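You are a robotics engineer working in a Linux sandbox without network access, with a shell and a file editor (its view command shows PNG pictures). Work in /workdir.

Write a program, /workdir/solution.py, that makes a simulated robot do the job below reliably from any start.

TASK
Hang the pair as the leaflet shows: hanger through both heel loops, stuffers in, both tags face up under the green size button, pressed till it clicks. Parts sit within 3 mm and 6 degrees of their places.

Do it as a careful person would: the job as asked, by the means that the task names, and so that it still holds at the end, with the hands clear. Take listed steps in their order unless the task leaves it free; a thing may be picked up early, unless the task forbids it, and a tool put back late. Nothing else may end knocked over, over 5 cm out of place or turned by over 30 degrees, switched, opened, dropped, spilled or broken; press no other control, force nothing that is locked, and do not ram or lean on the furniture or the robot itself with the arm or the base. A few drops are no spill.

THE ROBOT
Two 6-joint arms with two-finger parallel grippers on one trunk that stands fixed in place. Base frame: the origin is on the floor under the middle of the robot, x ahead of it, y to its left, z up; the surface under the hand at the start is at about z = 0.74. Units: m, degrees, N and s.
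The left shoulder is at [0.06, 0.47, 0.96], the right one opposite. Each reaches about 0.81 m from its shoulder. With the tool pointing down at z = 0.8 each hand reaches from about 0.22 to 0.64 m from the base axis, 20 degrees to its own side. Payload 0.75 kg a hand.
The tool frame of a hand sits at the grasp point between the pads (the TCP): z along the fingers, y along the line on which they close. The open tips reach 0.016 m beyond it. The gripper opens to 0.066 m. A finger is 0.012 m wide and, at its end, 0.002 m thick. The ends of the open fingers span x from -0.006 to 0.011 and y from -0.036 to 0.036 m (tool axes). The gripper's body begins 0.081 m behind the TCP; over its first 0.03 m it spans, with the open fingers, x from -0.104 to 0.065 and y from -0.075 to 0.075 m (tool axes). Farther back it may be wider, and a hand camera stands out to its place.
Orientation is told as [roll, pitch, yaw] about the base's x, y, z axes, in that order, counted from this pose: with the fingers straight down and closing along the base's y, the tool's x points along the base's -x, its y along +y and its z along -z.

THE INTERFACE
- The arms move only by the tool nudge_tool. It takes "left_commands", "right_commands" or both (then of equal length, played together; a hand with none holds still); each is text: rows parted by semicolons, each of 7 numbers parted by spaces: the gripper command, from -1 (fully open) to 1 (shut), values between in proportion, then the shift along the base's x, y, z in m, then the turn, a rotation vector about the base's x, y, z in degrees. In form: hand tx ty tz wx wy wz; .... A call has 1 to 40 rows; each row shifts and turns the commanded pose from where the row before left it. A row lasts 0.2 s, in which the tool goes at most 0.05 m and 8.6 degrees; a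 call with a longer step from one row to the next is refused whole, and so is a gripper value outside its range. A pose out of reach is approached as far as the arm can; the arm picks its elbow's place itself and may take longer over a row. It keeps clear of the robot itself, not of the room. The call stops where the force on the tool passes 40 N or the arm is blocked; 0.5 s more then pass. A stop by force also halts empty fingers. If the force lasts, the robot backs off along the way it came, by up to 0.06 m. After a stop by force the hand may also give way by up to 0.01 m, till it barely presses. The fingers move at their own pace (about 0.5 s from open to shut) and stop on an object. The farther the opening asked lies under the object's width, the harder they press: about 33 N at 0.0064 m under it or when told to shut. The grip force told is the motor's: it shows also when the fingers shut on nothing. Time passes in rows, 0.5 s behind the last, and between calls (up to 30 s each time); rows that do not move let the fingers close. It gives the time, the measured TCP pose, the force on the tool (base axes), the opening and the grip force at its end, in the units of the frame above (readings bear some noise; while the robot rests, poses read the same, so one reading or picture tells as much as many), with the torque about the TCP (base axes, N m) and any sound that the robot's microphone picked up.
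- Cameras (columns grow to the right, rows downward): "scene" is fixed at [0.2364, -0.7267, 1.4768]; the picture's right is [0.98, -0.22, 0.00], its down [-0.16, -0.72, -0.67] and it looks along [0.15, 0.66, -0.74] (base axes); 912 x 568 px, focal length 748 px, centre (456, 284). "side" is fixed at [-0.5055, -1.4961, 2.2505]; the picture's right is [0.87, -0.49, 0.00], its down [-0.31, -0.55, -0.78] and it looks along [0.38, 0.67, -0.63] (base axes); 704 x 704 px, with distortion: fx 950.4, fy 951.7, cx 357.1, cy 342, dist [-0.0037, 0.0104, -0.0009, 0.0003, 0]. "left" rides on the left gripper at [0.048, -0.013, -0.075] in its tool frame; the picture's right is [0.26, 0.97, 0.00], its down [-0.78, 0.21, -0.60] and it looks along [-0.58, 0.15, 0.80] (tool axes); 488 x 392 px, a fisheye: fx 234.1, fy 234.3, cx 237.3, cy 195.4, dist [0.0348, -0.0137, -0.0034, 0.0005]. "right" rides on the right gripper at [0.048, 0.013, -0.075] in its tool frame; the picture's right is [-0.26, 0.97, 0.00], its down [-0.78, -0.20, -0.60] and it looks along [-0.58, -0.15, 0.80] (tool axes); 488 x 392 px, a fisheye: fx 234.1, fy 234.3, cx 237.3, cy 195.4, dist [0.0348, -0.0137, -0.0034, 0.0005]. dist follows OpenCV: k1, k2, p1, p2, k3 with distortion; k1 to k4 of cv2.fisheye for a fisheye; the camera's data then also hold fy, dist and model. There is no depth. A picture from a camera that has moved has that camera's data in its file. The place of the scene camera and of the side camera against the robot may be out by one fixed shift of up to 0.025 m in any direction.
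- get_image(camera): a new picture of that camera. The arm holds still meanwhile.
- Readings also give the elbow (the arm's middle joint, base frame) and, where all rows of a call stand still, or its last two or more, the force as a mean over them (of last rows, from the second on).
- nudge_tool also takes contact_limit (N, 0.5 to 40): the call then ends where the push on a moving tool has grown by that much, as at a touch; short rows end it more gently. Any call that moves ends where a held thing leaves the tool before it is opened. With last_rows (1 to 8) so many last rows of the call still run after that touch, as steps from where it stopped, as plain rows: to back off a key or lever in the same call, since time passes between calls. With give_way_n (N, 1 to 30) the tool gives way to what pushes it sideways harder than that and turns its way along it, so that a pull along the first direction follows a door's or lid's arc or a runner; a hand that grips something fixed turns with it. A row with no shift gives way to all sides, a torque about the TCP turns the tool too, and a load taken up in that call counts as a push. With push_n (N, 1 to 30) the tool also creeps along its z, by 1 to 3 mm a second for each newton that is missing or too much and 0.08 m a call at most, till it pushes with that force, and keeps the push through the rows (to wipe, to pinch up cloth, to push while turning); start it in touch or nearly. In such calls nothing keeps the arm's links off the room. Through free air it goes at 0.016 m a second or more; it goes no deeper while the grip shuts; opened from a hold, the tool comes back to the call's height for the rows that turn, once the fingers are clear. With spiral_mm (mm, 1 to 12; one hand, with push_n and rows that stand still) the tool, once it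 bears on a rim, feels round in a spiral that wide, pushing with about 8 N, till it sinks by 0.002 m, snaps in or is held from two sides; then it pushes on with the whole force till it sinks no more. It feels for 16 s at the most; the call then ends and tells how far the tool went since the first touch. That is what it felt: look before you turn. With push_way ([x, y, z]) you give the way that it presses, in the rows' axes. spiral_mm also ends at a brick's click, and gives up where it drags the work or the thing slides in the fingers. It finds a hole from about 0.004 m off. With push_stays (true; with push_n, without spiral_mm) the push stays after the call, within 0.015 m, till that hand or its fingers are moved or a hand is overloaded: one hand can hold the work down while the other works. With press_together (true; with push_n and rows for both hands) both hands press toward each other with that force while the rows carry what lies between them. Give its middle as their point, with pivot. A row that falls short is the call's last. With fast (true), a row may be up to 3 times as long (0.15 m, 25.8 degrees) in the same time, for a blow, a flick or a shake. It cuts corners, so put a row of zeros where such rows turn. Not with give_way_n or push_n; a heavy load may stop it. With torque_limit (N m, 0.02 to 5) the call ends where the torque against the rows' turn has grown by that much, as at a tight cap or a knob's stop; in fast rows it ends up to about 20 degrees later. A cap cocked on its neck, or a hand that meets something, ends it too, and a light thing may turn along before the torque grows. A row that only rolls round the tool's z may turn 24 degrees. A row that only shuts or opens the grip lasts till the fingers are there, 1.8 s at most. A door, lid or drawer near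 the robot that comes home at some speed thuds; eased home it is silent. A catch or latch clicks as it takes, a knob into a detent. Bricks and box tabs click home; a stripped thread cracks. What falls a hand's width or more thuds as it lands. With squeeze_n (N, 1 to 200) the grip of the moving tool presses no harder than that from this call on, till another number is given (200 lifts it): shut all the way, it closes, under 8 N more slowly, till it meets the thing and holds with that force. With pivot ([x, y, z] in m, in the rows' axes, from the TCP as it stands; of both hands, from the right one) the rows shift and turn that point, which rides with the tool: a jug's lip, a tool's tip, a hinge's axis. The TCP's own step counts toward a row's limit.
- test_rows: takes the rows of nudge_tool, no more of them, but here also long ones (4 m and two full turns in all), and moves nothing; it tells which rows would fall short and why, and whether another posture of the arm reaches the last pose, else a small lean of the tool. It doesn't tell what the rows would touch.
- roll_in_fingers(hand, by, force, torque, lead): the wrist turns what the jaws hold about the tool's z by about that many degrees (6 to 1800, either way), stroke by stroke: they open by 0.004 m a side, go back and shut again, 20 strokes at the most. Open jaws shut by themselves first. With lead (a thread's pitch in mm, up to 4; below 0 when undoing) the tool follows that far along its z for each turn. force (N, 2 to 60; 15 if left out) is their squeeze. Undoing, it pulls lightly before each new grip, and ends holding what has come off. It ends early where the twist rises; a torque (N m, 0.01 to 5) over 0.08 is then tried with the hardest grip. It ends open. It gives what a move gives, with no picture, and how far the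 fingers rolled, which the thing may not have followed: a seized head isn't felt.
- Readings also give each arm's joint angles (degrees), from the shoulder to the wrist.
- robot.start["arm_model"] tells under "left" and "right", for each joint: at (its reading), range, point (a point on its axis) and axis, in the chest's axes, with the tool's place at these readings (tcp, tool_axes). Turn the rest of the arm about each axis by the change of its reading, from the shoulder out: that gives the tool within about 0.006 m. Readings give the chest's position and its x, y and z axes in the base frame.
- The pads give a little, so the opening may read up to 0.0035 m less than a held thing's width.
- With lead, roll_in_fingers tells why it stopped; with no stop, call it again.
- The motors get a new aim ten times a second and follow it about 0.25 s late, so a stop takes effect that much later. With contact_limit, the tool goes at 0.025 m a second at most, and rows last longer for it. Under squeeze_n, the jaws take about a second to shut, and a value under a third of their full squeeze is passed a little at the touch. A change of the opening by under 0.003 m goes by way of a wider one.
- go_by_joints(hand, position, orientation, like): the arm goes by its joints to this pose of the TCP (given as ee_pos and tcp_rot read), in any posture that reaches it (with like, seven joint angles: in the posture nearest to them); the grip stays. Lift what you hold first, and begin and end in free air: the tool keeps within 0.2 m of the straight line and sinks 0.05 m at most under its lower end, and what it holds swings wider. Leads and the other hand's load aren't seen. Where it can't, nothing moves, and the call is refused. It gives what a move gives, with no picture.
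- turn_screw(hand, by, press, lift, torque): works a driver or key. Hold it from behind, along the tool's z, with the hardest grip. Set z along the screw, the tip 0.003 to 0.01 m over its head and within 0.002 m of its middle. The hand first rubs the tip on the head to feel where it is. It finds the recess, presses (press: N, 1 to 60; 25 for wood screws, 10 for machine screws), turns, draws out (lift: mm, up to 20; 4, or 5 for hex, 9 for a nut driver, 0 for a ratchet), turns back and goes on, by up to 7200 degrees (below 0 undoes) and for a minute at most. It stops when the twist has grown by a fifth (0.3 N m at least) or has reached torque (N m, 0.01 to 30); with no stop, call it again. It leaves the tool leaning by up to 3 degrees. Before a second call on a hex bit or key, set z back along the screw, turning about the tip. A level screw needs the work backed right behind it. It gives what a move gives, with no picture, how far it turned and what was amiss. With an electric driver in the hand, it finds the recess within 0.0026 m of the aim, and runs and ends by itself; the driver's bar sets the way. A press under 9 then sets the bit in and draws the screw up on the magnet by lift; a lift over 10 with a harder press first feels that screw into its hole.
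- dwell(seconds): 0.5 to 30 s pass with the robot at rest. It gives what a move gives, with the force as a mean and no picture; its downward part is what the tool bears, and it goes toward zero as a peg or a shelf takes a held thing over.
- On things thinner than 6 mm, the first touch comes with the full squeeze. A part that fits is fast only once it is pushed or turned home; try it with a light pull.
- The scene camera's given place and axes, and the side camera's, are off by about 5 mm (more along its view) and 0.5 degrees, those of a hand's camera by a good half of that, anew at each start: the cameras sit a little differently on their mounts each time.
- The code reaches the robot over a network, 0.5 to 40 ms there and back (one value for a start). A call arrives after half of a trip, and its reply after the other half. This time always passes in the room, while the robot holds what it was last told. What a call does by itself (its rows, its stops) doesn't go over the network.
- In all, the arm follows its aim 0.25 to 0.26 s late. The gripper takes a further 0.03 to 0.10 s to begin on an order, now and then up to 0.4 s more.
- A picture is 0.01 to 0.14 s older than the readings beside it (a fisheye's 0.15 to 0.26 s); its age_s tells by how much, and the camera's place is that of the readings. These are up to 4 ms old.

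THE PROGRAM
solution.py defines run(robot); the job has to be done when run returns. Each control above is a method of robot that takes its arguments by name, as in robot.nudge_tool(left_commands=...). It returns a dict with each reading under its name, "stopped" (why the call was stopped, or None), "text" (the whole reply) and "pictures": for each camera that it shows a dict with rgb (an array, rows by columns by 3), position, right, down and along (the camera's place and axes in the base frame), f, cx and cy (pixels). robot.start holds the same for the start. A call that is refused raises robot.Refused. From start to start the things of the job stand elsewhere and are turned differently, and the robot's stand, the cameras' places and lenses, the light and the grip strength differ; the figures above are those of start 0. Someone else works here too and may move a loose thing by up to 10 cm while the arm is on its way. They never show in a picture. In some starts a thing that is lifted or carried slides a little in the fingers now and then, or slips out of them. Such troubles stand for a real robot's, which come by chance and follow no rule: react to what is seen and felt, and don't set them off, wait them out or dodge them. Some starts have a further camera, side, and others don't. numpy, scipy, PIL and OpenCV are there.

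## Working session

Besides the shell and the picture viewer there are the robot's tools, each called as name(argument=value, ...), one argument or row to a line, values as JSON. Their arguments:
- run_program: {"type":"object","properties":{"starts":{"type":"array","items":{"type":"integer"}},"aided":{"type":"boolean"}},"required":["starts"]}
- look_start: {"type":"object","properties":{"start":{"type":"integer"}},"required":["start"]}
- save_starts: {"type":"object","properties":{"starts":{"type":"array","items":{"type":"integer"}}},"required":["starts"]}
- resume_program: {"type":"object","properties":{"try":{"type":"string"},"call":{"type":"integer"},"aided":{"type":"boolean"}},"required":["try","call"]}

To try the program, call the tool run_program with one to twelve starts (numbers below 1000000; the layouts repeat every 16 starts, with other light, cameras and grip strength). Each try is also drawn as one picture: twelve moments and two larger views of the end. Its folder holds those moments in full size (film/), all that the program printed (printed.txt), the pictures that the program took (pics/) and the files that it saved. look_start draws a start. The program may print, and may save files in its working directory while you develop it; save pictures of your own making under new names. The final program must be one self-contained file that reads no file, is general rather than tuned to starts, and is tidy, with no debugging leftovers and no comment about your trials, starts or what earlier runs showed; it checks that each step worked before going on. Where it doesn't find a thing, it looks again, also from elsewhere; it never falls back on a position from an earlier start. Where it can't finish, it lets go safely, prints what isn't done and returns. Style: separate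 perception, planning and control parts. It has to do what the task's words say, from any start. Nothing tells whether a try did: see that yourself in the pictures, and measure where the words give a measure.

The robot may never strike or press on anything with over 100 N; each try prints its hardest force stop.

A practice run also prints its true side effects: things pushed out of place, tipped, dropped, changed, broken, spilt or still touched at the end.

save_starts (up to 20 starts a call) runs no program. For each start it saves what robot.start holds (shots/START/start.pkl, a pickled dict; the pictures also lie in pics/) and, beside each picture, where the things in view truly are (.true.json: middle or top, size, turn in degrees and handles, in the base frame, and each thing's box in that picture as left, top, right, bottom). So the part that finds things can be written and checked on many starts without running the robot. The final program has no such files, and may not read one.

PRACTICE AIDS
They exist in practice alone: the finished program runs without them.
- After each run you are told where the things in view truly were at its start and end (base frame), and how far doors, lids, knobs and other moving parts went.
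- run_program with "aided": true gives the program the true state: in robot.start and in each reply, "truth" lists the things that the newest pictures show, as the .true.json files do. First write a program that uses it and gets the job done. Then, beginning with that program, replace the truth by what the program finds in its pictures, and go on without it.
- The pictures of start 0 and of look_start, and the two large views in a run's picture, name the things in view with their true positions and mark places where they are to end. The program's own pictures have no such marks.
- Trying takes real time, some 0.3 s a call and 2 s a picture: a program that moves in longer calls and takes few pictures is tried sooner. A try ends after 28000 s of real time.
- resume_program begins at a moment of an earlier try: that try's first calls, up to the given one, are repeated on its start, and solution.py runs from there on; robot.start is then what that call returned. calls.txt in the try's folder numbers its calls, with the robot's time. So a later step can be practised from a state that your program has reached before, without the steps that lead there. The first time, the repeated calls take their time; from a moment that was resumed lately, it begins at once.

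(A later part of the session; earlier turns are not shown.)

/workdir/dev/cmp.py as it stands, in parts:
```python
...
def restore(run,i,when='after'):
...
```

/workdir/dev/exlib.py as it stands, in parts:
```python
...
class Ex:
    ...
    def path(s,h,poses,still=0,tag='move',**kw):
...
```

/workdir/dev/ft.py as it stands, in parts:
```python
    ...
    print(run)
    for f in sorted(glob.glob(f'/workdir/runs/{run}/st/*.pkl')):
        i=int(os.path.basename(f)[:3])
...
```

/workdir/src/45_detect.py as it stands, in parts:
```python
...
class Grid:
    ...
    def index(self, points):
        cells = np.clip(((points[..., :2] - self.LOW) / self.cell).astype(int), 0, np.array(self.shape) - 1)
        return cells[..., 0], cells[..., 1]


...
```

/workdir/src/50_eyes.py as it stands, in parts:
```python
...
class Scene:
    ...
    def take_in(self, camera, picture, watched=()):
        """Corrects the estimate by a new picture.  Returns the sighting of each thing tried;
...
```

```bash
cd /workdir && cat src/40_belief.py src/50_eyes.py
```

```text
# ======================================================================================
# Perception: one Gaussian estimate of arms, cameras and things
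# ======================================================================================

def sigmas(shift, turn):
    """Six standard deviations from millimetres and degrees, each one number or three."""
    return np.r_[np.broadcast_to(shift, 3) * MM, np.broadcast_to(turn, 3) * DEG]


def carry(pose):
    """Maps the twist of a frame, in its own axes, to that of a frame fixed to it at this pose."""
    return np.kron(np.eye(2), pose[:3, :3].T) @ lever(pose[:3, 3])


def spread_about(pivot, sigma):
    """The covariance of a frame's twist, from deviations about a pivot pose given in that frame."""
    matrix = carry(inverse(pivot))
    return matrix @ np.diag(np.square(sigma)) @ matrix.T


class Belief:
    """An error-state Kalman filter over frames; each frame owns six of its slots."""

    def __init__(self):
        self.frames = []
        self.covariance = np.zeros((0, 0))

    def add(self, item, sigma):
        size = len(self.covariance)
        self.covariance = np.pad(self.covariance, (0, 6))
        self.covariance[size:, size:] = np.diag(np.square(sigma))
        self.frames.append(item)
        return slice(size, size + 6)

    def spread(self, rows):
        return rows @ self.covariance @ rows.T

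    def observe(self, rows, information, pull, noise):
        """Takes in evidence on the twist rows @ error, which is itself off by the noise."""
        cross = self.covariance @ rows.T
        gain = cross @ np.linalg.inv(np.eye(len(rows)) + information @ (rows @ cross + noise))
        self.covariance = self.covariance - gain @ information @ cross.T
        self.covariance = (self.covariance + self.covariance.T) / 2
        error = gain @ pull
        for item in self.frames:
            item.correct(error[item.slots])

    def fade(self, slots, keep, sigma):
        """Scales what is known of some slots by keep and adds fresh noise."""
        keep = np.broadcast_to(keep, 6)
        self.covariance[slots] *= keep[:, None]
        self.covariance[:, slots] *= keep
        self.covariance[slots, slots] += np.diag(np.square(sigma))


class Frame:
    """A pose relative to a parent (None for the room), with its error in its own axes."""

    def __init__(self, belief, local, sigma, parent=None):
        self.belief, self.local, self.parent = belief, local, parent
        self.slots = belief.add(self, sigma)

    @property
    def pose(self):
        return self.local if self.parent is None else self.parent.pose @ self.local

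    def correct(self, error):
        self.local = self.local @ frame(error[:3], rot(error[3:]))

    def rows(self):
        """The frame's twist for each slot of the belief."""
        rows = np.zeros((6, len(self.belief.covariance)))
        rows[:, self.slots] = np.eye(6)
        return rows if self.parent is None else rows + carry(self.local) @ self.parent.rows()

    def rows_from(self, other):
        """The same for its twist against another frame."""
        if other is None:
            return self.rows()
        return self.rows() - carry(inverse(other.pose) @ self.pose) @ other.rows()

    def loosen(self, spread):
        self.belief.covariance[self.slots, self.slots] += spread

    def reset(self, local, sigma, parent=None):
        self.local, self.parent = local, parent
        self.belief.fade(self.slots, 0.0, sigma)

    def attach(self, parent):
        """From now on the frame moves with this parent."""
        change = np.eye(len(self.belief.covariance))
        change[self.slots] = self.rows_from(parent)
        self.belief.covariance = self.belief.spread(change)
        self.local = self.pose if parent is None else inverse(parent.pose) @ self.pose
        self.parent = parent


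class Joints(Frame):
    """The tool's pose by the joint readings and the estimated offsets of the joints."""

    def __init__(self, belief, linkage, readings):
        super().__init__(belief, None, np.array([1.0, 1.2, 1.5, 3.0, 3.0, 3.0]) * DEG)
        self.linkage, self.readings, self.offsets = linkage, readings, np.zeros(6)

    @property
    def pose(self):
        return self.linkage.forward(self.readings + self.offsets)

    def correct(self, error):
        self.offsets = self.offsets + error

    def rows(self):
        rows = np.zeros((6, len(self.belief.covariance)))
        rows[:, self.slots] = (np.kron(np.eye(2), self.pose[:3, :3].T)
                               @ self.linkage.jacobian(self.readings + self.offsets))
        return rows


class Tool(Frame):
    """A hand's true pose: that of its joints, and a small error that changes with the posture."""

    SIGMA = sigmas(1.6, 0.45)

    def __init__(self, belief, hand, reply):
        self.hand, self.linkage = hand, Linkage(hand)
        self.joints = Joints(belief, self.linkage, self.linkage.solve(read_pose(reply, hand)))
        super().__init__(belief, np.eye(4), self.SIGMA, self.joints)
        self.gap = reply[hand + "_finger_gap"]
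        self.camera = Frame(belief, camera_mount(hand), sigmas(3.0, 0.25), self)
        self.finger_looks = self.finger_fits = 0

    def read(self, pose):
        """Takes a new reading of the tool's pose."""
        readings = self.linkage.solve(pose)
        keep = math.exp(-np.linalg.norm(readings - self.joints.readings) / (60 * DEG))
        self.joints.readings = readings
        self.local = frame(keep * self.local[:3, 3], rot(keep * rotvec(self.local[:3, :3])))
        self.belief.fade(self.slots, keep, self.SIGMA * math.sqrt(1 - keep * keep))

    def readings_for(self, poses):
        """What the joints will read when the tool truly is at these poses."""
        return self.linkage.solve(poses @ inverse(self.local)) - self.joints.offsets

    def pose_at(self, readings):
        return self.linkage.forward(readings + self.joints.offsets) @ self.local

    def fingers(self, meshes):
        """The fingers as bodies in the tool frame."""
        return [(mesh, frame((0, side * self.gap / 2, 0))) for mesh, side in zip(meshes, (-1, 1))]


class Thing(Frame):
    """A part in the room.  It is `found` while the pictures bear its pose out; once lost, it is
    first looked for at its `leads`, each a parent and a pose on it."""

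    def __init__(self, belief, kind):
        super().__init__(belief, np.eye(4), np.zeros(6))
        self.kind, self.found, self.leftness = kind, False, 0.0
        self.leads, self.may_have_toppled = [], False

    @property
    def name(self):
        return self.kind.name

    @property
    def held(self):
        return isinstance(self.parent, Tool)

    @property
    def middle(self):
        return apply(self.pose, self.kind.mesh.centre)

    def leeway(self):
        """The covariance of what may happen to it between two looks: a slide or a push."""
        if self.held:
            return spread_about(inverse(self.local) @ frame(FINGERTIP), sigmas((3, 0.8, 3), (2, 5, 2)))
        return self.level_spread(sigmas((5, 5, 0.5), (0.8, 0.8, 6)))

    def level_spread(self, sigma):
        """The covariance of deviations that are told about its middle in the room's axes."""
        return spread_about(frame(self.kind.mesh.centre, self.pose[:3, :3].T), sigma)

    def jolted(self):
        """Leads for a thing that may have been jolted: in its place, higher up, or tipped some way."""
        middle = frame(self.kind.mesh.centre)
        tips = [middle @ frame((0, 0, 0), rot(18 * DEG * np.array(axis))) @ inverse(middle)
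                for axis in ((0, 0, 0), (1, 0, 0), (-1, 0, 0), (0, 1, 0), (0, -1, 0))]
        return [(self.parent, self.local)] + [(self.parent, raised(self.local @ tip, 8 * MM)) for tip in tips]

    def settle(self, parent, stance):
        """The thing has been let go, and lies on its parent as high and as tilted as the stance."""
        self.attach(parent)
        self.local = settled(self.local, stance)
        self.loosen(self.level_spread(sigmas((0.7, 0.7, 0.3), (0.5, 0.5, 1))))


# ======================================================================================
# Perception: keeping the estimate up to date
# ======================================================================================

TABLE = flat(0, 0, TABLE_Z)


@dataclass
class Sighting:
    """A fit, with how it bears on the belief and the noise that comes on top of it."""
    fit: EdgeFit
    rows: np.ndarray
    noise: np.ndarray
    faintness: float = 0.0

    @property
    def good(self):
        return self.fit.merit + self.faintness > GOOD_MATCH and self.fit.surprise < 30

    @property
    def hidden(self):
        return self.fit.count < EdgeFit.FEWEST

    @property
    def refuted(self):
        """Whether much of the thing should show, and does not."""
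        return not self.hidden and self.fit.score + self.faintness + 1.2 / math.sqrt(self.fit.count + 1) < 0.33


class Scene:
    """All that is known of the robot and the things."""

    def __init__(self, start):
        self.belief = Belief()
        self.tools = {hand: Tool(self.belief, hand, start) for hand in HANDS}
        self.cameras = {hand: tool.camera for hand, tool in self.tools.items()}
        for name, data in start["pictures"].items():
            if name not in HANDS:
                self.cameras[name] = Frame(self.belief, Picture(data).told_pose, sigmas(14, 0.6))
        kinds = [JIG, REST, LEFT_SHOE, RIGHT_SHOE, HANGER, KRAFT_TAG, BARCODE_TAG, STUFFER, STUFFER, BUTTON]
        self.things = [Thing(self.belief, kind) for kind in kinds + OTHER_BUTTONS]
        for kind, pose in ON_REST.items():
            self.one(kind).reset(pose, sigmas((1.5, 1.5, 0.3), (0.3, 0.3, 2)), self.one(REST))
        self.table = TableMap()
        self.pictures = {}
        self.latched = False

    def listen(self, text):
        """Notes from a reply's sounds whether the button has clicked on, or has come off again."""
        for sound in re.findall(r"snap|click|pop", " ".join(re.findall(r"heard.*", text))):
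            self.latched = sound != "pop"

    def one(self, kind):
        return self.all(kind)[0]

    def all(self, kind):
        return [thing for thing in self.things if thing.kind is kind]

    def robot_bodies(self, camera):
        """The robot's own parts that may hide something from a camera, in the room's frame."""
        bodies = [(DECK, np.eye(4))]
        for hand, tool in self.tools.items():
            bodies += [(mesh, tool.pose @ pose) for mesh, pose in tool.fingers(FINGER_MASKS)]
            if hand != camera:
                elbow, wrist, axes, _ = tool.linkage.chain(tool.joints.readings + tool.joints.offsets)
                limbs = [tube(np.array(ends) / MM, 50, "unknown", axes[1])
                         for ends in ((tool.linkage.shoulder - 0.12 * UP, tool.linkage.shoulder),
                                      (tool.linkage.shoulder, elbow), (elbow, wrist))]
                bodies += [(HAND, tool.pose), (Mesh(limbs), np.eye(4))]
        return bodies

    def view(self, camera, without=()):
        picture, into = self.pictures[camera], inverse(self.cameras[camera].pose)
        bodies = [(thing.kind.mesh, thing.pose) for thing in self.things if thing.found and thing not in without]
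        return View(picture, into @ TABLE, [(mesh, into @ pose) for mesh, pose in bodies + self.robot_bodies(camera)])

    def match(self, camera, view, item, mesh, roughness, leeway=0.0):
        """Fits a frame's mesh to a picture, starting from the estimate."""
        eye = self.cameras[camera]
        rows, guess = item.rows_from(eye), inverse(eye.pose) @ item.pose
        reach = np.linalg.norm(apply(guess, mesh.centre))
        noise = spread_about(frame(mesh.centre), np.repeat([0.5 * roughness + 0.001 * reach,
                                                            0.4 * roughness / mesh.radius + 0.1 * DEG], 3))
        fit = best_fit(view, mesh, guess, self.belief.spread(rows) + noise + leeway, roughness)
        on_table = np.mean(np.r_[np.any(fit.outline.pairs == MATERIAL["table"], axis=1), 0])
        return Sighting(fit, rows, noise, item.kind.faintness * on_table if isinstance(item, Thing) else 0.0)

    def accept(self, sighting):
        if sighting.good:
            self.belief.observe(sighting.rows, sighting.fit.information, sighting.fit.pull, sighting.noise)
        return sighting

    def sight(self, camera, thing, may_have_moved=False):
        """Corrects the estimate by what a camera's last picture shows of a thing."""
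        view, kind = self.view(camera, [thing]), thing.kind
        steady = self.match(camera, view, thing, kind.mesh, kind.roughness)
        if may_have_moved and not steady.hidden or steady.refuted and thing.kind is not JIG:
            moved = self.match(camera, view, thing, kind.mesh, kind.roughness, thing.leeway())
            gain = moved.fit.merit - steady.fit.merit
            if moved.good and (gain > 0.04 or gain > -0.01 and steady.fit.surprise > 16):
                thing.loosen(thing.leeway())
                return self.accept(moved)
        return self.accept(steady)

    def sight_fingers(self, hand):
        """Finds where the camera sits on its hand from the outline of the open fingers."""
        tool = self.tools[hand]
        mesh = Mesh([mesh.placed(pose) for mesh, pose in tool.fingers(FINGERS)])
        backdrop = frame((0, 0, 0.3), rot_x(math.pi) @ rot_y(0.3))
        view = View(self.pictures[hand], backdrop, [])
        sighting = self.match(hand, view, tool, mesh, 0.15 * MM)
        if sighting.fit.merit > (GOOD_MATCH if tool.finger_fits else SURE_MATCH - 0.015 * tool.finger_looks):
            tool.finger_fits += self.accept(sighting).good
        tool.finger_looks += 1

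    def take_in(self, camera, picture, watched=()):
        """Corrects the estimate by a new picture.  Returns the sighting of each thing tried;
        the watched things are those that may have moved."""
        self.pictures[camera] = picture
        if camera in HANDS:
            tool = self.tools[camera]
            if tool.finger_fits < 5 and not self.load_of(tool) and tool.gap > 0.015:
                self.sight_fingers(camera)
        into = inverse(self.cameras[camera].pose)

        def size(thing):
            """How large the thing looks; zero if it is out of the picture."""
            middle = apply(into, thing.middle)
            angle = thing.kind.mesh.radius / np.linalg.norm(middle)
            return angle * (middle[2] > 0 and picture.shows(picture.project(middle[None]), -angle * picture.focal[0])[0])

        least = 0.06 if camera in HANDS else 0.0
        things = [thing for thing in self.things if thing.found and (thing in watched or size(thing) > least)]
        things.sort(key=lambda thing: (not thing.held, thing in watched, -size(thing)))
        return {thing: self.sight(camera, thing, thing in watched) for thing in things}

    def weigh_side(self, camera, shoe):
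        """Adds what a picture tells of whether a shoe is the left one, and names both shoes anew."""
        view = self.view(camera, [shoe])
        left, right = (self.match(camera, view, shoe, kind.mesh, kind.roughness, 0.1 * shoe.leeway()).fit
                       for kind in SHOES)
        if max(left.merit, right.merit) > GOOD_MATCH:
            shoe.leftness += (left.score - right.score) * min(left.count, right.count)
        shoes = sorted(self.all(LEFT_SHOE) + self.all(RIGHT_SHOE), key=lambda thing: -thing.leftness)
        for thing, kind in zip(shoes, SHOES):
            thing.kind = kind

    def load_of(self, tool):
        return next((thing for thing in self.things if thing.parent is tool), None)

    def riders(self, thing):
        """The things that lie on this one, directly or on each other."""
        direct = [other for other in self.things if other.parent is thing]
        return direct + [rider for other in direct for rider in self.riders(other)]

    def lose(self, thing):
        """The thing's pose is no longer known; what was held is taken to lie under the hand."""
        if thing.held:
            thing.reset(flat(*thing.pose[:2, 3], TABLE_Z, yaw_of(thing.pose)), np.zeros(6))
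        for lost in [thing] + self.riders(thing):
            lost.found = False

    def refind_load(self, tool):
        """Looks for a held thing that has swung about the line between the fingertips."""
        thing = self.load_of(tool)
        view, pivot, local = self.view(tool.hand, [thing]), frame(FINGERTIP), thing.local
        trials = []
        for angle in np.arange(-60, 61, 10) * DEG:
            thing.local = pivot @ frame((0, 0, 0), rot_y(angle)) @ inverse(pivot) @ local
            fit = self.match(tool.hand, view, thing, thing.kind.mesh, thing.kind.roughness, 3 * thing.leeway()).fit
            trials.append((fit.merit, tool.camera.local @ fit.pose))
        merit, best = max(trials, key=lambda trial: trial[0])
        thing.local = best if merit > GOOD_MATCH else local
        thing.loosen(thing.leeway() * (merit > GOOD_MATCH))
        return merit > GOOD_MATCH and self.sight(tool.hand, thing).good

    def follow_leads(self, thing, cameras):
        """Tries the likely poses of a lost thing in the last pictures of these cameras."""
        last, trials = (thing.local, np.zeros(6), thing.parent), []
        for (parent, local), name in itertools.product(thing.leads, cameras):
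            thing.reset(local, np.zeros(6), parent)
            leeway = thing.level_spread(sigmas((6, 6, 3), (6, 6, 10)))
            fit = self.match(name, self.view(name), thing, thing.kind.mesh, thing.kind.roughness, leeway).fit
            trials.append((fit.merit - 0.6 / math.sqrt(fit.count + 1) - 0.003 * fit.surprise, name, parent, local, leeway))
        merit, name, parent, local, leeway = max(trials, key=lambda trial: trial[0])
        if merit < GOOD_MATCH + 0.05:
            thing.reset(*last)
            return False
        thing.reset(local, np.zeros(6), parent)
        thing.loosen(leeway)
        self.confirm(thing, name, cameras)
        return True

    def confirm(self, thing, first, cameras):
        """A thing has been found by one camera; all of them refine its pose."""
        parts = [thing] + self.riders(thing)
        for part in parts:
            part.found, part.leads = True, []
        for name, part in itertools.product([first] + [name for name in cameras if name != first], parts):
            self.sight(name, part)

    def finds(self, thing, mesh, cameras):
        """Yields places on the table where a thing may be, as (merit, camera, pose, stance)."""
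        kind = thing.kind
        for name in cameras:
            picture, camera, view = self.pictures[name], self.cameras[name].pose, self.view(name)
            alone = View(picture, view.ground, [])
            for spot in colour_spots(picture, camera, label_materials(view, camera), kind, 3):
                finds = []
                for stance, period in kind.stances()[:None if thing.may_have_toppled else 1]:
                    fit = fit_at_spot(view, camera, mesh, kind.roughness, stance, period, spot)
                    if fit.count > 0.4 * len(alone.outline(mesh, fit.pose)) and self.has_room(mesh, camera @ fit.pose):
                        finds.append((fit.merit - 0.05 * (stance[2, 3] > 0), name, camera @ fit.pose, stance))
                yield from sorted(finds, key=lambda find: -find[0])[:1]

    def discover(self, thing, cameras):
        """Looks for a thing at its leads and all over the table, in the last pictures of these cameras."""
        self.lose(thing)
        if thing.leads and self.follow_leads(thing, cameras):
            return True
        mesh = Mesh([part.kind.mesh.placed(inverse(thing.pose) @ part.pose) for part in [thing] + self.riders(thing)])
        best = (GOOD_MATCH, None, None, None)
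        for find in self.finds(thing, mesh, cameras):
            best = max(best, find, key=lambda one: one[0])
            if best[0] > SURE_MATCH:
                break
        _, name, pose, stance = best
        if name is None:
            return False
        thing.reset(inverse(self.cameras[name].pose) @ pose, sigmas(3, 3), self.cameras[name])
        thing.attach(None)
        self.set_on_table(thing, stance)
        self.confirm(thing, name, cameras)
        return True

    def has_room(self, mesh, pose):
        """Whether no other thing stands in the middle of this place."""
        middle = apply(pose, mesh.centre)
        for other in self.things:
            corners = other.kind.mesh.vertices[:, :2]
            inside = apply(inverse(other.pose), middle)[:2]
            if other.found and not other.held and np.all((inside > corners.min(0)) & (inside < corners.max(0))):
                return False
        return True

    def set_on_table(self, thing, stance):
        """Takes in that the thing lies on the table in this stance."""
        twist = twist_between(thing.pose, settled(thing.pose, TABLE @ stance))
        information = np.diag([0, 0, 1, 1, 1, 0] / sigmas(0.2, 0.15) ** 2)
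        thing.loosen(np.diag(sigmas(1, 0.5) ** 2))
        rows = np.kron(np.eye(2), thing.pose[:3, :3]) @ thing.rows()
        self.belief.observe(rows, information, information @ twist, np.zeros((6, 6)))

    def map_table(self, camera):
        picture, pose = self.pictures[camera], self.cameras[camera].pose
        self.table.add(picture, pose, label_materials(self.view(camera), pose))
```

```bash
cd /workdir && cat dev/debug.py && sed -n 150,326p src/30_camera.py
```

```text
# ---------------- development hooks (not part of the final file) ----------------
import pickle as _pk, time as _tm, traceback as _tb, sys as _sys
np.set_printoptions(suppress=True, linewidth=200, precision=2)
_ONLY = None
_LOG = open('log.txt', 'w') if __name__ != 'sol' else None
_ST = {'clock': 0.0, 'pic': 0, 'call': 0, 'truth': None}
_KINDS = {k.name: k for k in [v for v in list(globals().values()) if isinstance(v, Kind)] + OTHER_BUTTONS}
def _log(*a):
    print('%6.1f' % _ST['clock'], *a, file=_LOG, flush=True)
class _Proxy:
    def __init__(s, r): s.r = r; s.start = r.start; s.Refused = r.Refused
    def nudge_tool(s, **k):
        rep = s.r.nudge_tool(**k); _ST['clock'] = rep['clock']; _ST['call'] += 1; _ST['last'] = rep
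        extra = [l[:160] for l in rep['text'].split('\n') if l and not l.startswith(('left', 'right', 'clock', 'chest', 'taken', 'stops so far', 'stopped in'))]
        if extra or rep['stopped']: _log('   TEXT', rep['stopped'], extra)
        return rep
    def go_by_joints(s, **k):
        _ST['call'] += 1
        try: rep = s.r.go_by_joints(**k)
        except s.Refused as e: _log('   GOREFUSED', str(e)[:150]); raise
        _ST['clock'] = rep['clock']; _ST['last'] = rep
        if rep['stopped']: _log('   GOSTOP', rep['stopped'])
        return rep
    def get_image(s, **k):
        rep = s.r.get_image(**k); _ST['pic'] += 1; _ST['call'] += 1; _ST['data'] = rep['pictures'][k['camera']]; _ST['truth'] = rep.get('truth'); return rep
def _state(sc):
    fr = sc.belief.frames
    return dict(cov=np.float32(sc.belief.covariance) if False else sc.belief.covariance.copy(), frames=[dict(local=f.local, parent=fr.index(f.parent) if f.parent is not None else None,
        **{k: getattr(f, k) for k in ('readings', 'offsets', 'gap', 'found', 'leftness', 'finger_fits', 'finger_looks', 'may_have_toppled') if hasattr(f, k)}, kind=f.kind.name if hasattr(f, 'kind') else None) for f in fr],
        bare=np.packbits(sc.table.bare), strange=np.packbits(sc.table.strange), cams=list(sc.cameras))
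def _wrap(cls, name):
    def deco(fn):
        old = getattr(cls, name)
        setattr(cls, name, lambda s, *a, **k: fn(old, s, *a, **k))
    return deco
_CEN = {'light blue trainer': 82.3, 'studded hanger': -25.7, 'kraft tag': -19.9, 'barcode tag': -19.9}
if _LOG:
    os.makedirs('st', exist_ok=True)
    @_wrap(Job, 'look')
    def _(old, s, camera, *watched):
        before = _state(s.scene); t0 = _tm.process_time(); out = old(s, camera, *watched); d = dict(_ST['data'])
        d['rgb'] = cv2.imencode('.png', d['rgb'])[1]
        _pk.dump(dict(before=before, after=_state(s.scene), camera=camera, data=d, truth=_ST['truth'], watched=[s.scene.things.index(t) for t in watched]), open('st/%03d.pkl' % _ST['pic'], 'wb'))
        _log('  pic', _ST['pic'], 'call', _ST['call'], camera, '%.1fs' % (_tm.process_time() - t0), ' '.join('%s%s:%.2f/%d/%.0f%s' % ('*' * (t in watched), t.name[:3], x.fit.merit, x.fit.count, x.fit.surprise, '' if x.good else '!!' if x.refuted else '!') for t, x in out.items() if x.fit.count or t in watched))
        for t in watched:
            if t.held:
                g = s.__dict__.get('_grasp'); e = twist_between(inverse(g.pose), t.local); tip = FINGERTIP - t.local[:3, 3]
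                _log('     in hand', (e[:3] + np.cross(e[3:], tip)) / MM, e[3:] / DEG, 'gap %.1f' % (t.parent.gap / MM))
        return out
    @_wrap(Arm, 'follow')
    def _(old, s, path, learn=True):
        q0 = s.readings
        try: old(s, path, learn)
        finally:
            e = twist_between(s.tool.pose_at(path[-1]), s.tool.pose); m = twist_between(s.tool.pose_at(q0), s.tool.pose_at(path[-1]))
            _log('    mv', s.hand[0], 'n%d %.1fmm' % (len(path), np.linalg.norm(m[:3]) / MM), 'err', np.round(e[:3] / MM, 1), np.round(e[3:] / DEG, 1), 'dq', np.clip((path[-1] - q0) / DEG, -9, 9), 'qe', (s.readings - path[-1]) / DEG, 'trim', s.trim[:, 1:3].ravel() / DEG, 'el %.0f' % (s.readings[2] / DEG), 'F', _ST['last'][s.hand + '_contact_force'])
    @_wrap(Arm, 'push_down')
    def _(old, s, f):
        p = s.tool.pose; old(s, f); e = twist_between(p, s.tool.pose); _log('    push', f, e[:3] / MM, e[3:] / DEG, _ST['last'][s.hand + '_contact_force'])
    @_wrap(Arm, 'shut')
    def _(old, s, f):
        old(s, f); _log('  shut', f, 'gap %.1f' % (s.tool.gap / MM), _ST['last'][s.hand + '_gripper_force'])
    @_wrap(Job, 'steer')
    def _(old, s, arm, aim, *a):
        try: old(s, arm, aim, *a)
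        finally: e = twist_between(aim(), arm.tool.pose); _log('   steered', e[:3] / MM, e[3:] / DEG)
    @_wrap(Job, 'carry_out')
    def _(old, s, c, step):
        T = c.grasp.pose; s._grasp = c.grasp
        msg = 'CARRY %s %s %s tip %s lean %.0f%s roll %.0f cost %.1f from %s %.0f to %s %.0f call %d' % (c.thing.name, c.tool.hand, 'final' if c.goal.base else 'aside', np.round(apply(T, FINGERTIP) / MM), math.degrees(math.acos(min(1, -T[2, 2]))), 'c' if T[2, 0] < -1e-3 else 'b', math.degrees(math.asin(T[2, 1])), c.cost, np.round(c.thing.pose[:3, 3] / MM), yaw_of(c.thing.pose) / DEG, np.round(c.goal.pose[:3, 3] / MM), yaw_of(c.goal.pose) / DEG, _ST['call'])
        _log(msg)
        old(s, c, step)
        m = c.goal.miss(c.thing); _log('PLACED', c.thing.name, '%.1f mm %.1f %.1f deg' % (m[0] / MM, m[1] / DEG, m[2] / DEG), (inverse(c.goal.pose) @ c.thing.pose)[:3, 3] / MM)
    @_wrap(Scene, 'discover')
    def _(old, s, thing, cams):
        r = old(s, thing, cams); _log('  discover', thing.name, cams, r, np.round(thing.pose[:3, 3] / MM), '%.0f' % (yaw_of(thing.pose) / DEG), 'tilt %.0f' % (tilt_of(thing.pose) / DEG)); return r
    @_wrap(Job, 'bring')
    def _(old, s, arm, thing, goal, check):
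        try: old(s, arm, thing, goal, check)
        except Setback as e: _log('  BRINGFAIL', e); raise
        m = goal.miss(thing); _log('  brought', thing.name, '%.1f mm %.1f %.1f deg' % (m[0] / MM, m[1] / DEG, m[2] / DEG), (inverse(goal.pose) @ thing.pose)[:3, 3] / MM, 'el %.0f' % (arm.readings[2] / DEG))
    @_wrap(Job, 'advance')
    def _(old, s, step):
        try: old(s, step)
        except Setback as e: _log('SETBACK', step.kind.name, ':', e); raise
    @_wrap(Job, 'unload')
    def _(old, s, arm, thing, step):
        _log('UNLOAD', thing.name)
        try: old(s, arm, thing, step)
        except Setback as e: _log('UNLOADFAIL', e); raise
    @_wrap(Scene, 'refind_load')
    def _(old, s, tool):
        r = old(s, tool); _log('  REFIND', r); return r
    if _ONLY:
        _ls = leaflet_steps
        leaflet_steps = lambda: [x for i, x in enumerate(_ls()) if i in _ONLY]
    _run = run
    def run(robot):
        try: _run(_Proxy(robot))
        except Exception: _log('EXC', _tb.format_exc()); print(_tb.format_exc()[-300:])
        _log('END cpu %.0f pics %d calls %d' % (_tm.process_time(), _ST['pic'], _ST['call']))
        features = shade_features(colours)
        change = features[:, 2:] - features[:, :-2]
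        expected = PALETTE_FEATURES[self.pairs[:, 1]] - PALETTE_FEATURES[self.pairs[:, 0]]
        size = np.linalg.norm(expected, axis=1)[:, None]
        match = np.maximum(np.sum(change * unit(expected)[:, None], axis=2), 0)
        agreement = match / (np.linalg.norm(change, axis=2) + 1e-6)
        quality = (agreement ** 2 * np.tanh(match / (0.03 + 0.25 * size)))[:, 1:-1]
        slope = np.linalg.norm(colours[:, 2:] - colours[:, :-2], axis=2)
        before, peak, after = slope[:, :-2], slope[:, 1:-1], slope[:, 2:]
        crest = (peak >= before) & (peak > after)
        self.offsets = steps[2:-2] + np.where(
            crest, 0.5 * (after - before) / np.maximum(2 * peak - before - after, 1e-6), 0)
        self.strengths = quality * crest
        return self

    def moved(self, pose):
        """How far each point has gone across its edge with the body at this pose."""
        return np.sum((self.picture.project(apply(pose, self.points)) - self.pixels) * self.normals, 1)

    def matches(self, pose, width):
        """Misfit in pixels of each point to its likeliest edge, and the weight of that."""
        gaps = self.offsets - self.moved(pose)[:, None]
        weights = self.strengths * np.exp(-0.5 * (gaps / width) ** 2)
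        best = np.argmax(weights, axis=1)[:, None]
        return np.take_along_axis(gaps, best, 1)[:, 0], np.take_along_axis(weights, best, 1)[:, 0]

    def gradient(self, pose):
        """Pixels across each edge for a twist of the body in its own frame."""
        points = apply(pose, self.points)
        base = self.picture.project(points)
        across = np.array([np.sum((self.picture.project(points + 1e-5 * axis) - base) * self.normals, 1)
                           for axis in pose[:3, :3].T]).T / 1e-5
        return np.c_[across, np.cross(self.points, across)]

    def shift_scores(self, reach, coarse=1):
        """Mean edge match of the outline for every shift up to reach steps of coarse pixels."""
        features = self.picture.coarse_features if coarse > 1 else self.picture.features
        size = (2 * reach + 1, 2 * reach + 1)
        total = np.zeros(size, np.float32)
        chosen = np.linspace(0, len(self) - 1, min(len(self), 110)).astype(int)
        for pixel, normal, pair in zip(self.pixels[chosen] / coarse, self.normals[chosen], self.pairs[chosen]):
            a, b = (cv2.getRectSubPix(features, size, tuple(map(float, pixel + s * normal)))
                    for s in (-1.3, 1.3))
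            expected = PALETTE_FEATURES[pair[1]] - PALETTE_FEATURES[pair[0]]
            contrast = math.sqrt(expected @ expected)
            change = b - a
            match = np.maximum(change.reshape(-1, 3) @ (expected / contrast), 0).reshape(size)
            agreement = match * match / (np.einsum("ijk,ijk->ij", change, change) + 1e-9)
            total += agreement * np.tanh(match / (0.04 + 0.3 * contrast))
        return total / len(chosen)


GOOD_MATCH, SURE_MATCH = 0.27, 0.45


@dataclass
class View:
    """A picture and what is expected in it, in the camera's frame."""
    picture: Picture
    ground: np.ndarray
    bodies: list

    def outline(self, mesh, pose):
        return Outline(self.picture, (mesh, pose), self.bodies + [(mesh, pose)], self.ground)


class EdgeFit:
    """The pose of a mesh that best matches a picture, given the covariance `spread` of a guess.

    `information` and `pull` are the picture's evidence on the twist from the guess, `score` is
    the mean match of the `count` visible edge points, `surprise` the twist's squared distance."""

    FEWEST = 14

    def __init__(self, view, mesh, guess, spread, roughness, start=np.zeros(6)):
        self.view, self.mesh, self.guess, self.spread = view, mesh, guess, spread
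        self.twist, self.score, self.surprise = start, 0.0, 0.0
        self.information, self.pull = np.zeros((6, 6)), np.zeros(6)
        self.pixel = np.linalg.norm(apply(guess, mesh.centre)) / view.picture.focal[0]
        self.slack = roughness / self.pixel
        self.outline = view.outline(mesh, self.pose)
        self.width, self.other_starts = 1.0, []

    @property
    def pose(self):
        return self.guess @ frame(self.twist[:3], rot(self.twist[3:]))

    @property
    def count(self):
        return len(self.outline)

    @property
    def merit(self):
        """The score, less what few points may score by chance."""
        return self.score - 0.6 / math.sqrt(self.count + 1)

    def _blurs(self, spread):
        """The main twists of a covariance, and how many pixels the edges move with each."""
        values, vectors = np.linalg.eigh(spread)
        root = vectors * np.sqrt(np.maximum(values, 0))
        _, pixels, ways = np.linalg.svd(self.outline.gradient(self.pose) @ root, full_matrices=False)
        return ways @ root.T, pixels / math.sqrt(self.count)

    def search(self):
        """Slides the outline over the picture to where it matches best, and notes from where
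        else to start for the twists that no sliding makes up for."""
        if self.count < self.FEWEST:
            return self
        self.width = np.linalg.norm(self._blurs(self.spread)[1])
        if self.width < 1.5:
            return self
        middle = self.outline.points.mean(axis=0)
        pixels = self.view.picture.project(apply(self.pose, middle + 1e-5 * np.eye(4, 3, -1)))
        slope = (pixels[1:] - pixels[0]).T / 1e-5 @ lever(middle)[:3]
        scatter = slope @ self.spread @ slope.T + np.eye(2)
        gain = self.spread @ slope.T @ np.linalg.inv(scatter)
        twists, blurs = self._blurs(self.spread - gain @ slope @ self.spread)
        self.width = np.linalg.norm(blurs)
        self.other_starts = [times * twist for times in (1.2, -1.2, 2.4, -2.4)
                             for twist, blur in zip(twists[:2], blurs) if abs(times) * blur > 3.5]
        reach = 3 * math.sqrt(np.linalg.eigvalsh(scatter)[1])
        coarse = 2 if reach > 14 and self.mesh.radius / self.pixel > 28 else 1
        reach = int(min(reach / coarse + 1, 45))
        scores = cv2.GaussianBlur(self.outline.shift_scores(reach, coarse), (0, 0),
                                  float(np.clip(0.4 * self.width / coarse, 0.5, 2.0)))
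        shifts = coarse * (np.argwhere(np.ones_like(scores))[:, ::-1] - reach)
        merit = scores.ravel() * np.exp(-0.02 * np.sum((shifts @ np.linalg.inv(scatter)) * shifts, axis=1))
        self.twist, self.score = self.twist + gain @ shifts[np.argmax(merit)], merit.max()
        return self

    def refine(self):
        """Draws the edges onto those of the picture, with an ever narrower window."""
        narrowest = max(1.0, self.slack)
        width = float(np.clip(1.3 * self.width, 1.6 * narrowest, 8.0))
        while self.count >= self.FEWEST:
            if np.abs(self.outline.moved(self.pose)).mean() > 1.5:
                self.outline = self.view.outline(self.mesh, self.pose)
                if self.count < self.FEWEST:
                    break
            self.outline.scan(int(2 * width + 3))
            for _ in range(2):
                self._step(width)
            if width == narrowest:
                self.score = self.outline.matches(self.pose, width)[1].mean()
                self.surprise = self.twist @ np.linalg.solve(self.spread, self.twist)
                return self
            width = max(narrowest, width / 1.5)
        self.score = 0.0
        return self

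    def _step(self, width):
        """One Gauss-Newton step.  Each kind of edge may be biased, as blur and glare shift it."""
        gaps, weights = self.outline.matches(self.pose, width)
        gradient = self.outline.gradient(self.pose)
        low, high = self.outline.pairs.T
        kinds = np.minimum(low, high) * len(MATERIAL) + np.maximum(low, high)
        biases = (kinds[:, None] == np.unique(kinds)) * np.sign(high - low)[:, None]
        columns = np.c_[gradient, biases * math.hypot(0.25, 0.5 * self.slack)]
        weighted = columns.T * (weights / (0.8 * width) ** 2)
        normal, pull = weighted @ columns, weighted @ (gaps + gradient @ self.twist)
        hidden = normal[:6, 6:] @ np.linalg.inv(normal[6:, 6:] + np.eye(len(pull) - 6))
        self.information = normal[:6, :6] - hidden @ normal[6:, :6]
        self.pull = pull[:6] - hidden @ pull[6:]
        self.twist = self.spread @ np.linalg.solve(np.eye(6) + self.information @ self.spread, self.pull)


def best_fit(view, mesh, guess, spread, roughness):
    """Fits from further starts until one fit is sure."""
    best = EdgeFit(view, mesh, guess, spread, roughness).search().refine()
    for start in list(best.other_starts):
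        if best.merit > SURE_MATCH:
            break
        fit = EdgeFit(view, mesh, guess, spread, roughness, start).search().refine()
        best = max(best, fit, key=lambda one: one.merit - 0.003 * one.surprise)
    return best
```

```bash
cd /workdir && cat src/10_arm.py && sed -n 20,135p src/00_head.py
```

```text
# ======================================================================================
# Models: the arms
# ======================================================================================

SHOULDER = np.array([0.06, 0.47, 0.96])
UPPER_ARM = np.array([0.06, 0.0, 0.3])
FOREARM = 0.3
LONGEST_SPAN = 0.6045
HAND_LENGTH = 0.1997
FULL_GAP = 0.066
FINGERTIP = np.array([3.6, 0.0, 15.0]) * MM
TOOL_DOWN = np.diag([-1.0, 1.0, -1.0])

# Joint ranges that the plans keep to.  The elbow's lower end keeps the arm short of full stretch.
JOINT_LOW = np.array([-135, -100, 30, -110, 12, -171]) * DEG
JOINT_HIGH = np.array([135, 68.5, 170, 110, 122, 171]) * DEG


class Linkage:
    """Kinematics of one arm: waist, shoulder, elbow, forearm roll, wrist bend, wrist roll."""

    def __init__(self, hand):
        self.side = 1 if hand == "left" else -1
        self.shoulder = SHOULDER * (1, self.side, 1)

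    def chain(self, joints):
        """The elbow, the wrist, the joint axes and the tool's pose."""
        waist = rot_z(joints[0])
        upper = waist @ rot_y(joints[1])
        fore = upper @ rot_y(joints[2]) @ rot_z(joints[3])
        tool = fore @ rot_y(joints[4]) @ rot_z(joints[5])
        elbow = self.shoulder + upper @ UPPER_ARM
        wrist = elbow + FOREARM * fore[:, 2]
        axes = np.array([UP, waist[:, 1], waist[:, 1], fore[:, 2], fore[:, 1], tool[:, 2]])
        return elbow, wrist, axes, frame(wrist + HAND_LENGTH * tool[:, 2], tool)

    def forward(self, joints):
        return self.chain(joints)[3]

    def jacobian(self, joints):
        elbow, wrist, axes, tool = self.chain(joints)
        arms = tool[:3, 3] - np.array([self.shoulder, self.shoulder, elbow, wrist, wrist, wrist])
        return np.c_[np.cross(axes, arms), axes].T

    def weight_torques(self, joints):
        """About the torques that the arm's own weight puts on its joints."""
        elbow, wrist, axes, tool = self.chain(joints)
        pivots = np.array([self.shoulder, self.shoulder, elbow, wrist, wrist, wrist])
        links = [(7.8, (self.shoulder + elbow) / 2, 2), (7.4, (elbow + wrist) / 2, 3), (9.8, wrist + 0.07 * tool[:3, 2], 6)]
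        return sum(np.sum(np.cross(centre - pivots, -weight * UP) * axes, axis=1) * (np.arange(6) < borne_by)
                   for weight, centre, borne_by in links)

    def solve(self, poses):
        """Joint angles for one tool pose or an array of them; stretched toward it if out of reach."""
        wrist = poses[..., :3, 3] - HAND_LENGTH * poses[..., :3, 2] - self.shoulder
        upper, crank = np.linalg.norm(UPPER_ARM), math.atan2(UPPER_ARM[0], UPPER_ARM[2])
        span = np.clip(np.linalg.norm(wrist, axis=-1), 0.02, LONGEST_SPAN)
        waist = np.arctan2(wrist[..., 1], wrist[..., 0])
        elbow = np.arccos((span ** 2 - upper ** 2 - FOREARM ** 2) / (2 * upper * FOREARM)) + crank
        shoulder = (np.arctan2(np.hypot(wrist[..., 0], wrist[..., 1]), wrist[..., 2]) - crank
                    - np.arccos((span ** 2 + upper ** 2 - FOREARM ** 2) / (2 * upper * span)))
        cw, sw = np.cos(waist)[..., None], np.sin(waist)[..., None]
        cf, sf = np.cos(shoulder + elbow)[..., None], np.sin(shoulder + elbow)[..., None]
        out = cw * poses[..., 0, :3] + sw * poses[..., 1, :3]
        y = cw * poses[..., 1, :3] - sw * poses[..., 0, :3]
        x, z = cf * out - sf * poses[..., 2, :3], sf * out + cf * poses[..., 2, :3]
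        return np.stack([waist, shoulder, elbow, np.arctan2(y[..., 2], x[..., 2]),
                         np.arccos(np.clip(z[..., 2], -1, 1)), np.arctan2(z[..., 1], -z[..., 0])], -1)


def joint_room(joints):
    """The least angle by which the joints lie inside their ranges."""
    return np.minimum(joints - JOINT_LOW, JOINT_HIGH - joints).min(axis=-1)


def read_pose(reply, hand):
    turn = Rotation.from_euler("xyz", reply[hand + "_tcp_rot"], degrees=True).as_matrix()
    return frame(reply[hand + "_ee_pos"], turn @ TOOL_DOWN)


def camera_mount(hand):
    """Nominal pose of a hand's camera in the tool frame."""
    side = 1 if hand == "left" else -1
    axes = np.array([[0.2559 * side, -0.7756, -0.5771],
                     [0.9667, 0.2053 * side, 0.1527 * side],
                     [0.0, -0.5970, 0.8023]])
    return frame((0.048, -0.0125 * side, -0.075), orthonormal(axes))


import numpy as np
from scipy.spatial.transform import Rotation

MM = 0.001
DEG = math.pi / 180
TABLE_Z = 0.74
HANDS = ("left", "right")
UP = np.array([0.0, 0.0, 1.0])


# ======================================================================================
# Geometry
# ======================================================================================

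def rot(vector):
    """Rotation matrix of a rotation vector."""
    return cv2.Rodrigues(np.asarray(vector, float))[0]


def rotvec(matrix):
    return Rotation.from_matrix(matrix).as_rotvec()


def rot_x(a):
    c, s = math.cos(a), math.sin(a)
    return np.array([[1, 0, 0], [0, c, -s], [0, s, c]])


def rot_y(a):
    c, s = math.cos(a), math.sin(a)
    return np.array([[c, 0, s], [0, 1, 0], [-s, 0, c]])


def rot_z(a):
    c, s = math.cos(a), math.sin(a)
    return np.array([[c, -s, 0], [s, c, 0], [0, 0, 1]])


def frame(position=(0, 0, 0), rotation=None):
    pose = np.eye(4)
    pose[:3, 3] = position
    if rotation is not None:
        pose[:3, :3] = rotation
    return pose


def flat(x, y, z=0.0, yaw=0.0):
    """A level pose."""
    return frame((x, y, z), rot_z(yaw))


def inverse(pose):
    return frame(-pose[:3, :3].T @ pose[:3, 3], pose[:3, :3].T)


def apply(pose, points):
    return np.asarray(points) @ pose[:3, :3].T + pose[:3, 3]


def shifted(pose, shift):
    return frame(pose[:3, 3] + shift, pose[:3, :3])


def raised(pose, height):
    return shifted(pose, UP * height)


def twisted(pose, twist):
    """The pose shifted by twist[:3] and turned about its own origin by twist[3:]."""
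    return frame(pose[:3, 3] + twist[:3], rot(twist[3:]) @ pose[:3, :3])


def settled(pose, stance):
    """The pose tipped by the least turn, and set as high, to lie as the stance does."""
    up = pose[:3, :3] @ stance[2, :3]
    axis = np.cross(up, UP)
    tip = rot(unit(axis) * math.atan2(np.linalg.norm(axis), up[2]))
    return frame((*pose[:2, 3], stance[2, 3]), tip @ pose[:3, :3])


def twist_between(start, end):
    return np.r_[end[:3, 3] - start[:3, 3], rotvec(end[:3, :3] @ start[:3, :3].T)]


def yaw_of(pose):
    return math.atan2(pose[1, 0], pose[0, 0])


def tilt_of(pose):
    return math.acos(min(1.0, max(-1.0, pose[2, 2])))


def wrap(angle, period=2 * math.pi):
    return (angle + period / 2) % period - period / 2


def unit(vectors):
    return vectors / (np.linalg.norm(vectors, axis=-1, keepdims=True) + 1e-12)


def skew(v):
    return np.array([[0, -v[2], v[1]], [v[2], 0, -v[0]], [-v[1], v[0], 0]])


def lever(offset):
    """Maps a twist about one point to the same motion told about a point `offset` away."""
    matrix = np.eye(6)
    matrix[:3, 3:] = -skew(offset)
    return matrix


def orthonormal(matrix):
    u, _, vt = np.linalg.svd(matrix)
    return u @ vt
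```

```bash
cd /workdir/dev && cat lib.py build.py | head -60; ls /workdir/runs | tail -22 | tr '\n' ' '; cat > rec.py <<'E'
# records the accepted sightings of a run, for fast replays of the filter
from cmp import *
import os
def record(run):
    out=[]; prev=None
    for f in sorted(glob.glob(f'/workdir/runs/{run}/st/*.pkl')):
        i=int(os.path.basename(f)[:3]); sc,d,pic=restore(run,i,'before'); fr=sc.belief.frames; ev=[]; cur={}
        om,oa=sc.match,sc.accept
        def match(camera,view,item,mesh,rough,leeway=0.0):
            s=om(camera,view,item,mesh,rough,leeway); s.item=fr.index(item); s.moved=not np.isscalar(leeway); s.rough=rough; s.radius=mesh.radius; s.centre=mesh.centre; return s
        def accept(s):
            if s.good: ev.append(dict(item=s.item,moved=s.moved,guess=s.fit.guess,info=s.fit.information,pull=s.fit.pull,twist=s.fit.twist,noise=s.noise,merit=s.fit.merit,count=s.fit.count,rough=s.rough,radius=s.radius,centre=s.centre))
            return oa(s)
        sc.match,sc.accept=match,accept
        sc.take_in(d['camera'],pic,[sc.things[k] for k in d['watched']])
        T=d['truth']; T=T['things'] if isinstance(T,dict) else T
        out.append(dict(i=i,camera=d['camera'],ev=ev,before=d['before'],after=d['after'],truth=T,watched=d['watched']))
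    pickle.dump(out,open(f'/tmp/rec_{run}.pkl','wb'))
for r in sys.argv[1:]: record(r); print(r,flush=True)
E
(python rec.py 020_start2 020_start5 019_start1 > /tmp/r1.txt 2>&1 &); python rec.py 020_start8 020_start15 019_start6; sleep 5; cat /tmp/r1.txt
```

```text
import sys,glob,os
ROOT='/workdir'
def load(upto='99'):
    g={'__name__':'sol'}
    import types; m=types.ModuleType('sol'); sys.modules['sol']=m
    for f in sorted(glob.glob(ROOT+'/src/*.py')):
        if os.path.basename(f)[:2]<=upto: exec(compile(open(f).read(),f,'exec'),m.__dict__)
    return m
import glob,sys
s=''.join(open(f).read() for f in sorted(glob.glob('/workdir/src/*.py')))
if 'final' not in sys.argv: s+=open('/workdir/dev/debug.py').read()
for a in sys.argv[1:]:
    if a.startswith('only='): s=s.replace('_ONLY = None','_ONLY = [%s]'%a[5:])
open('/workdir/solution.py','w').write(s); compile(s,'solution.py','exec'); print(len(s.split('\n')),'lines')
012_start1 013_start1 014_start1 014_start8 015_start1 015_start8 016_start0 016_start1 016_start8 017_start1 017_start3 017_start7 018_start0 018_start14 018_start7 019_start1 019_start6 019_start8 020_start15 020_start2 020_start5 020_start8 020_start8
020_start15
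019_start6
020_start2
020_start5
019_start1
```

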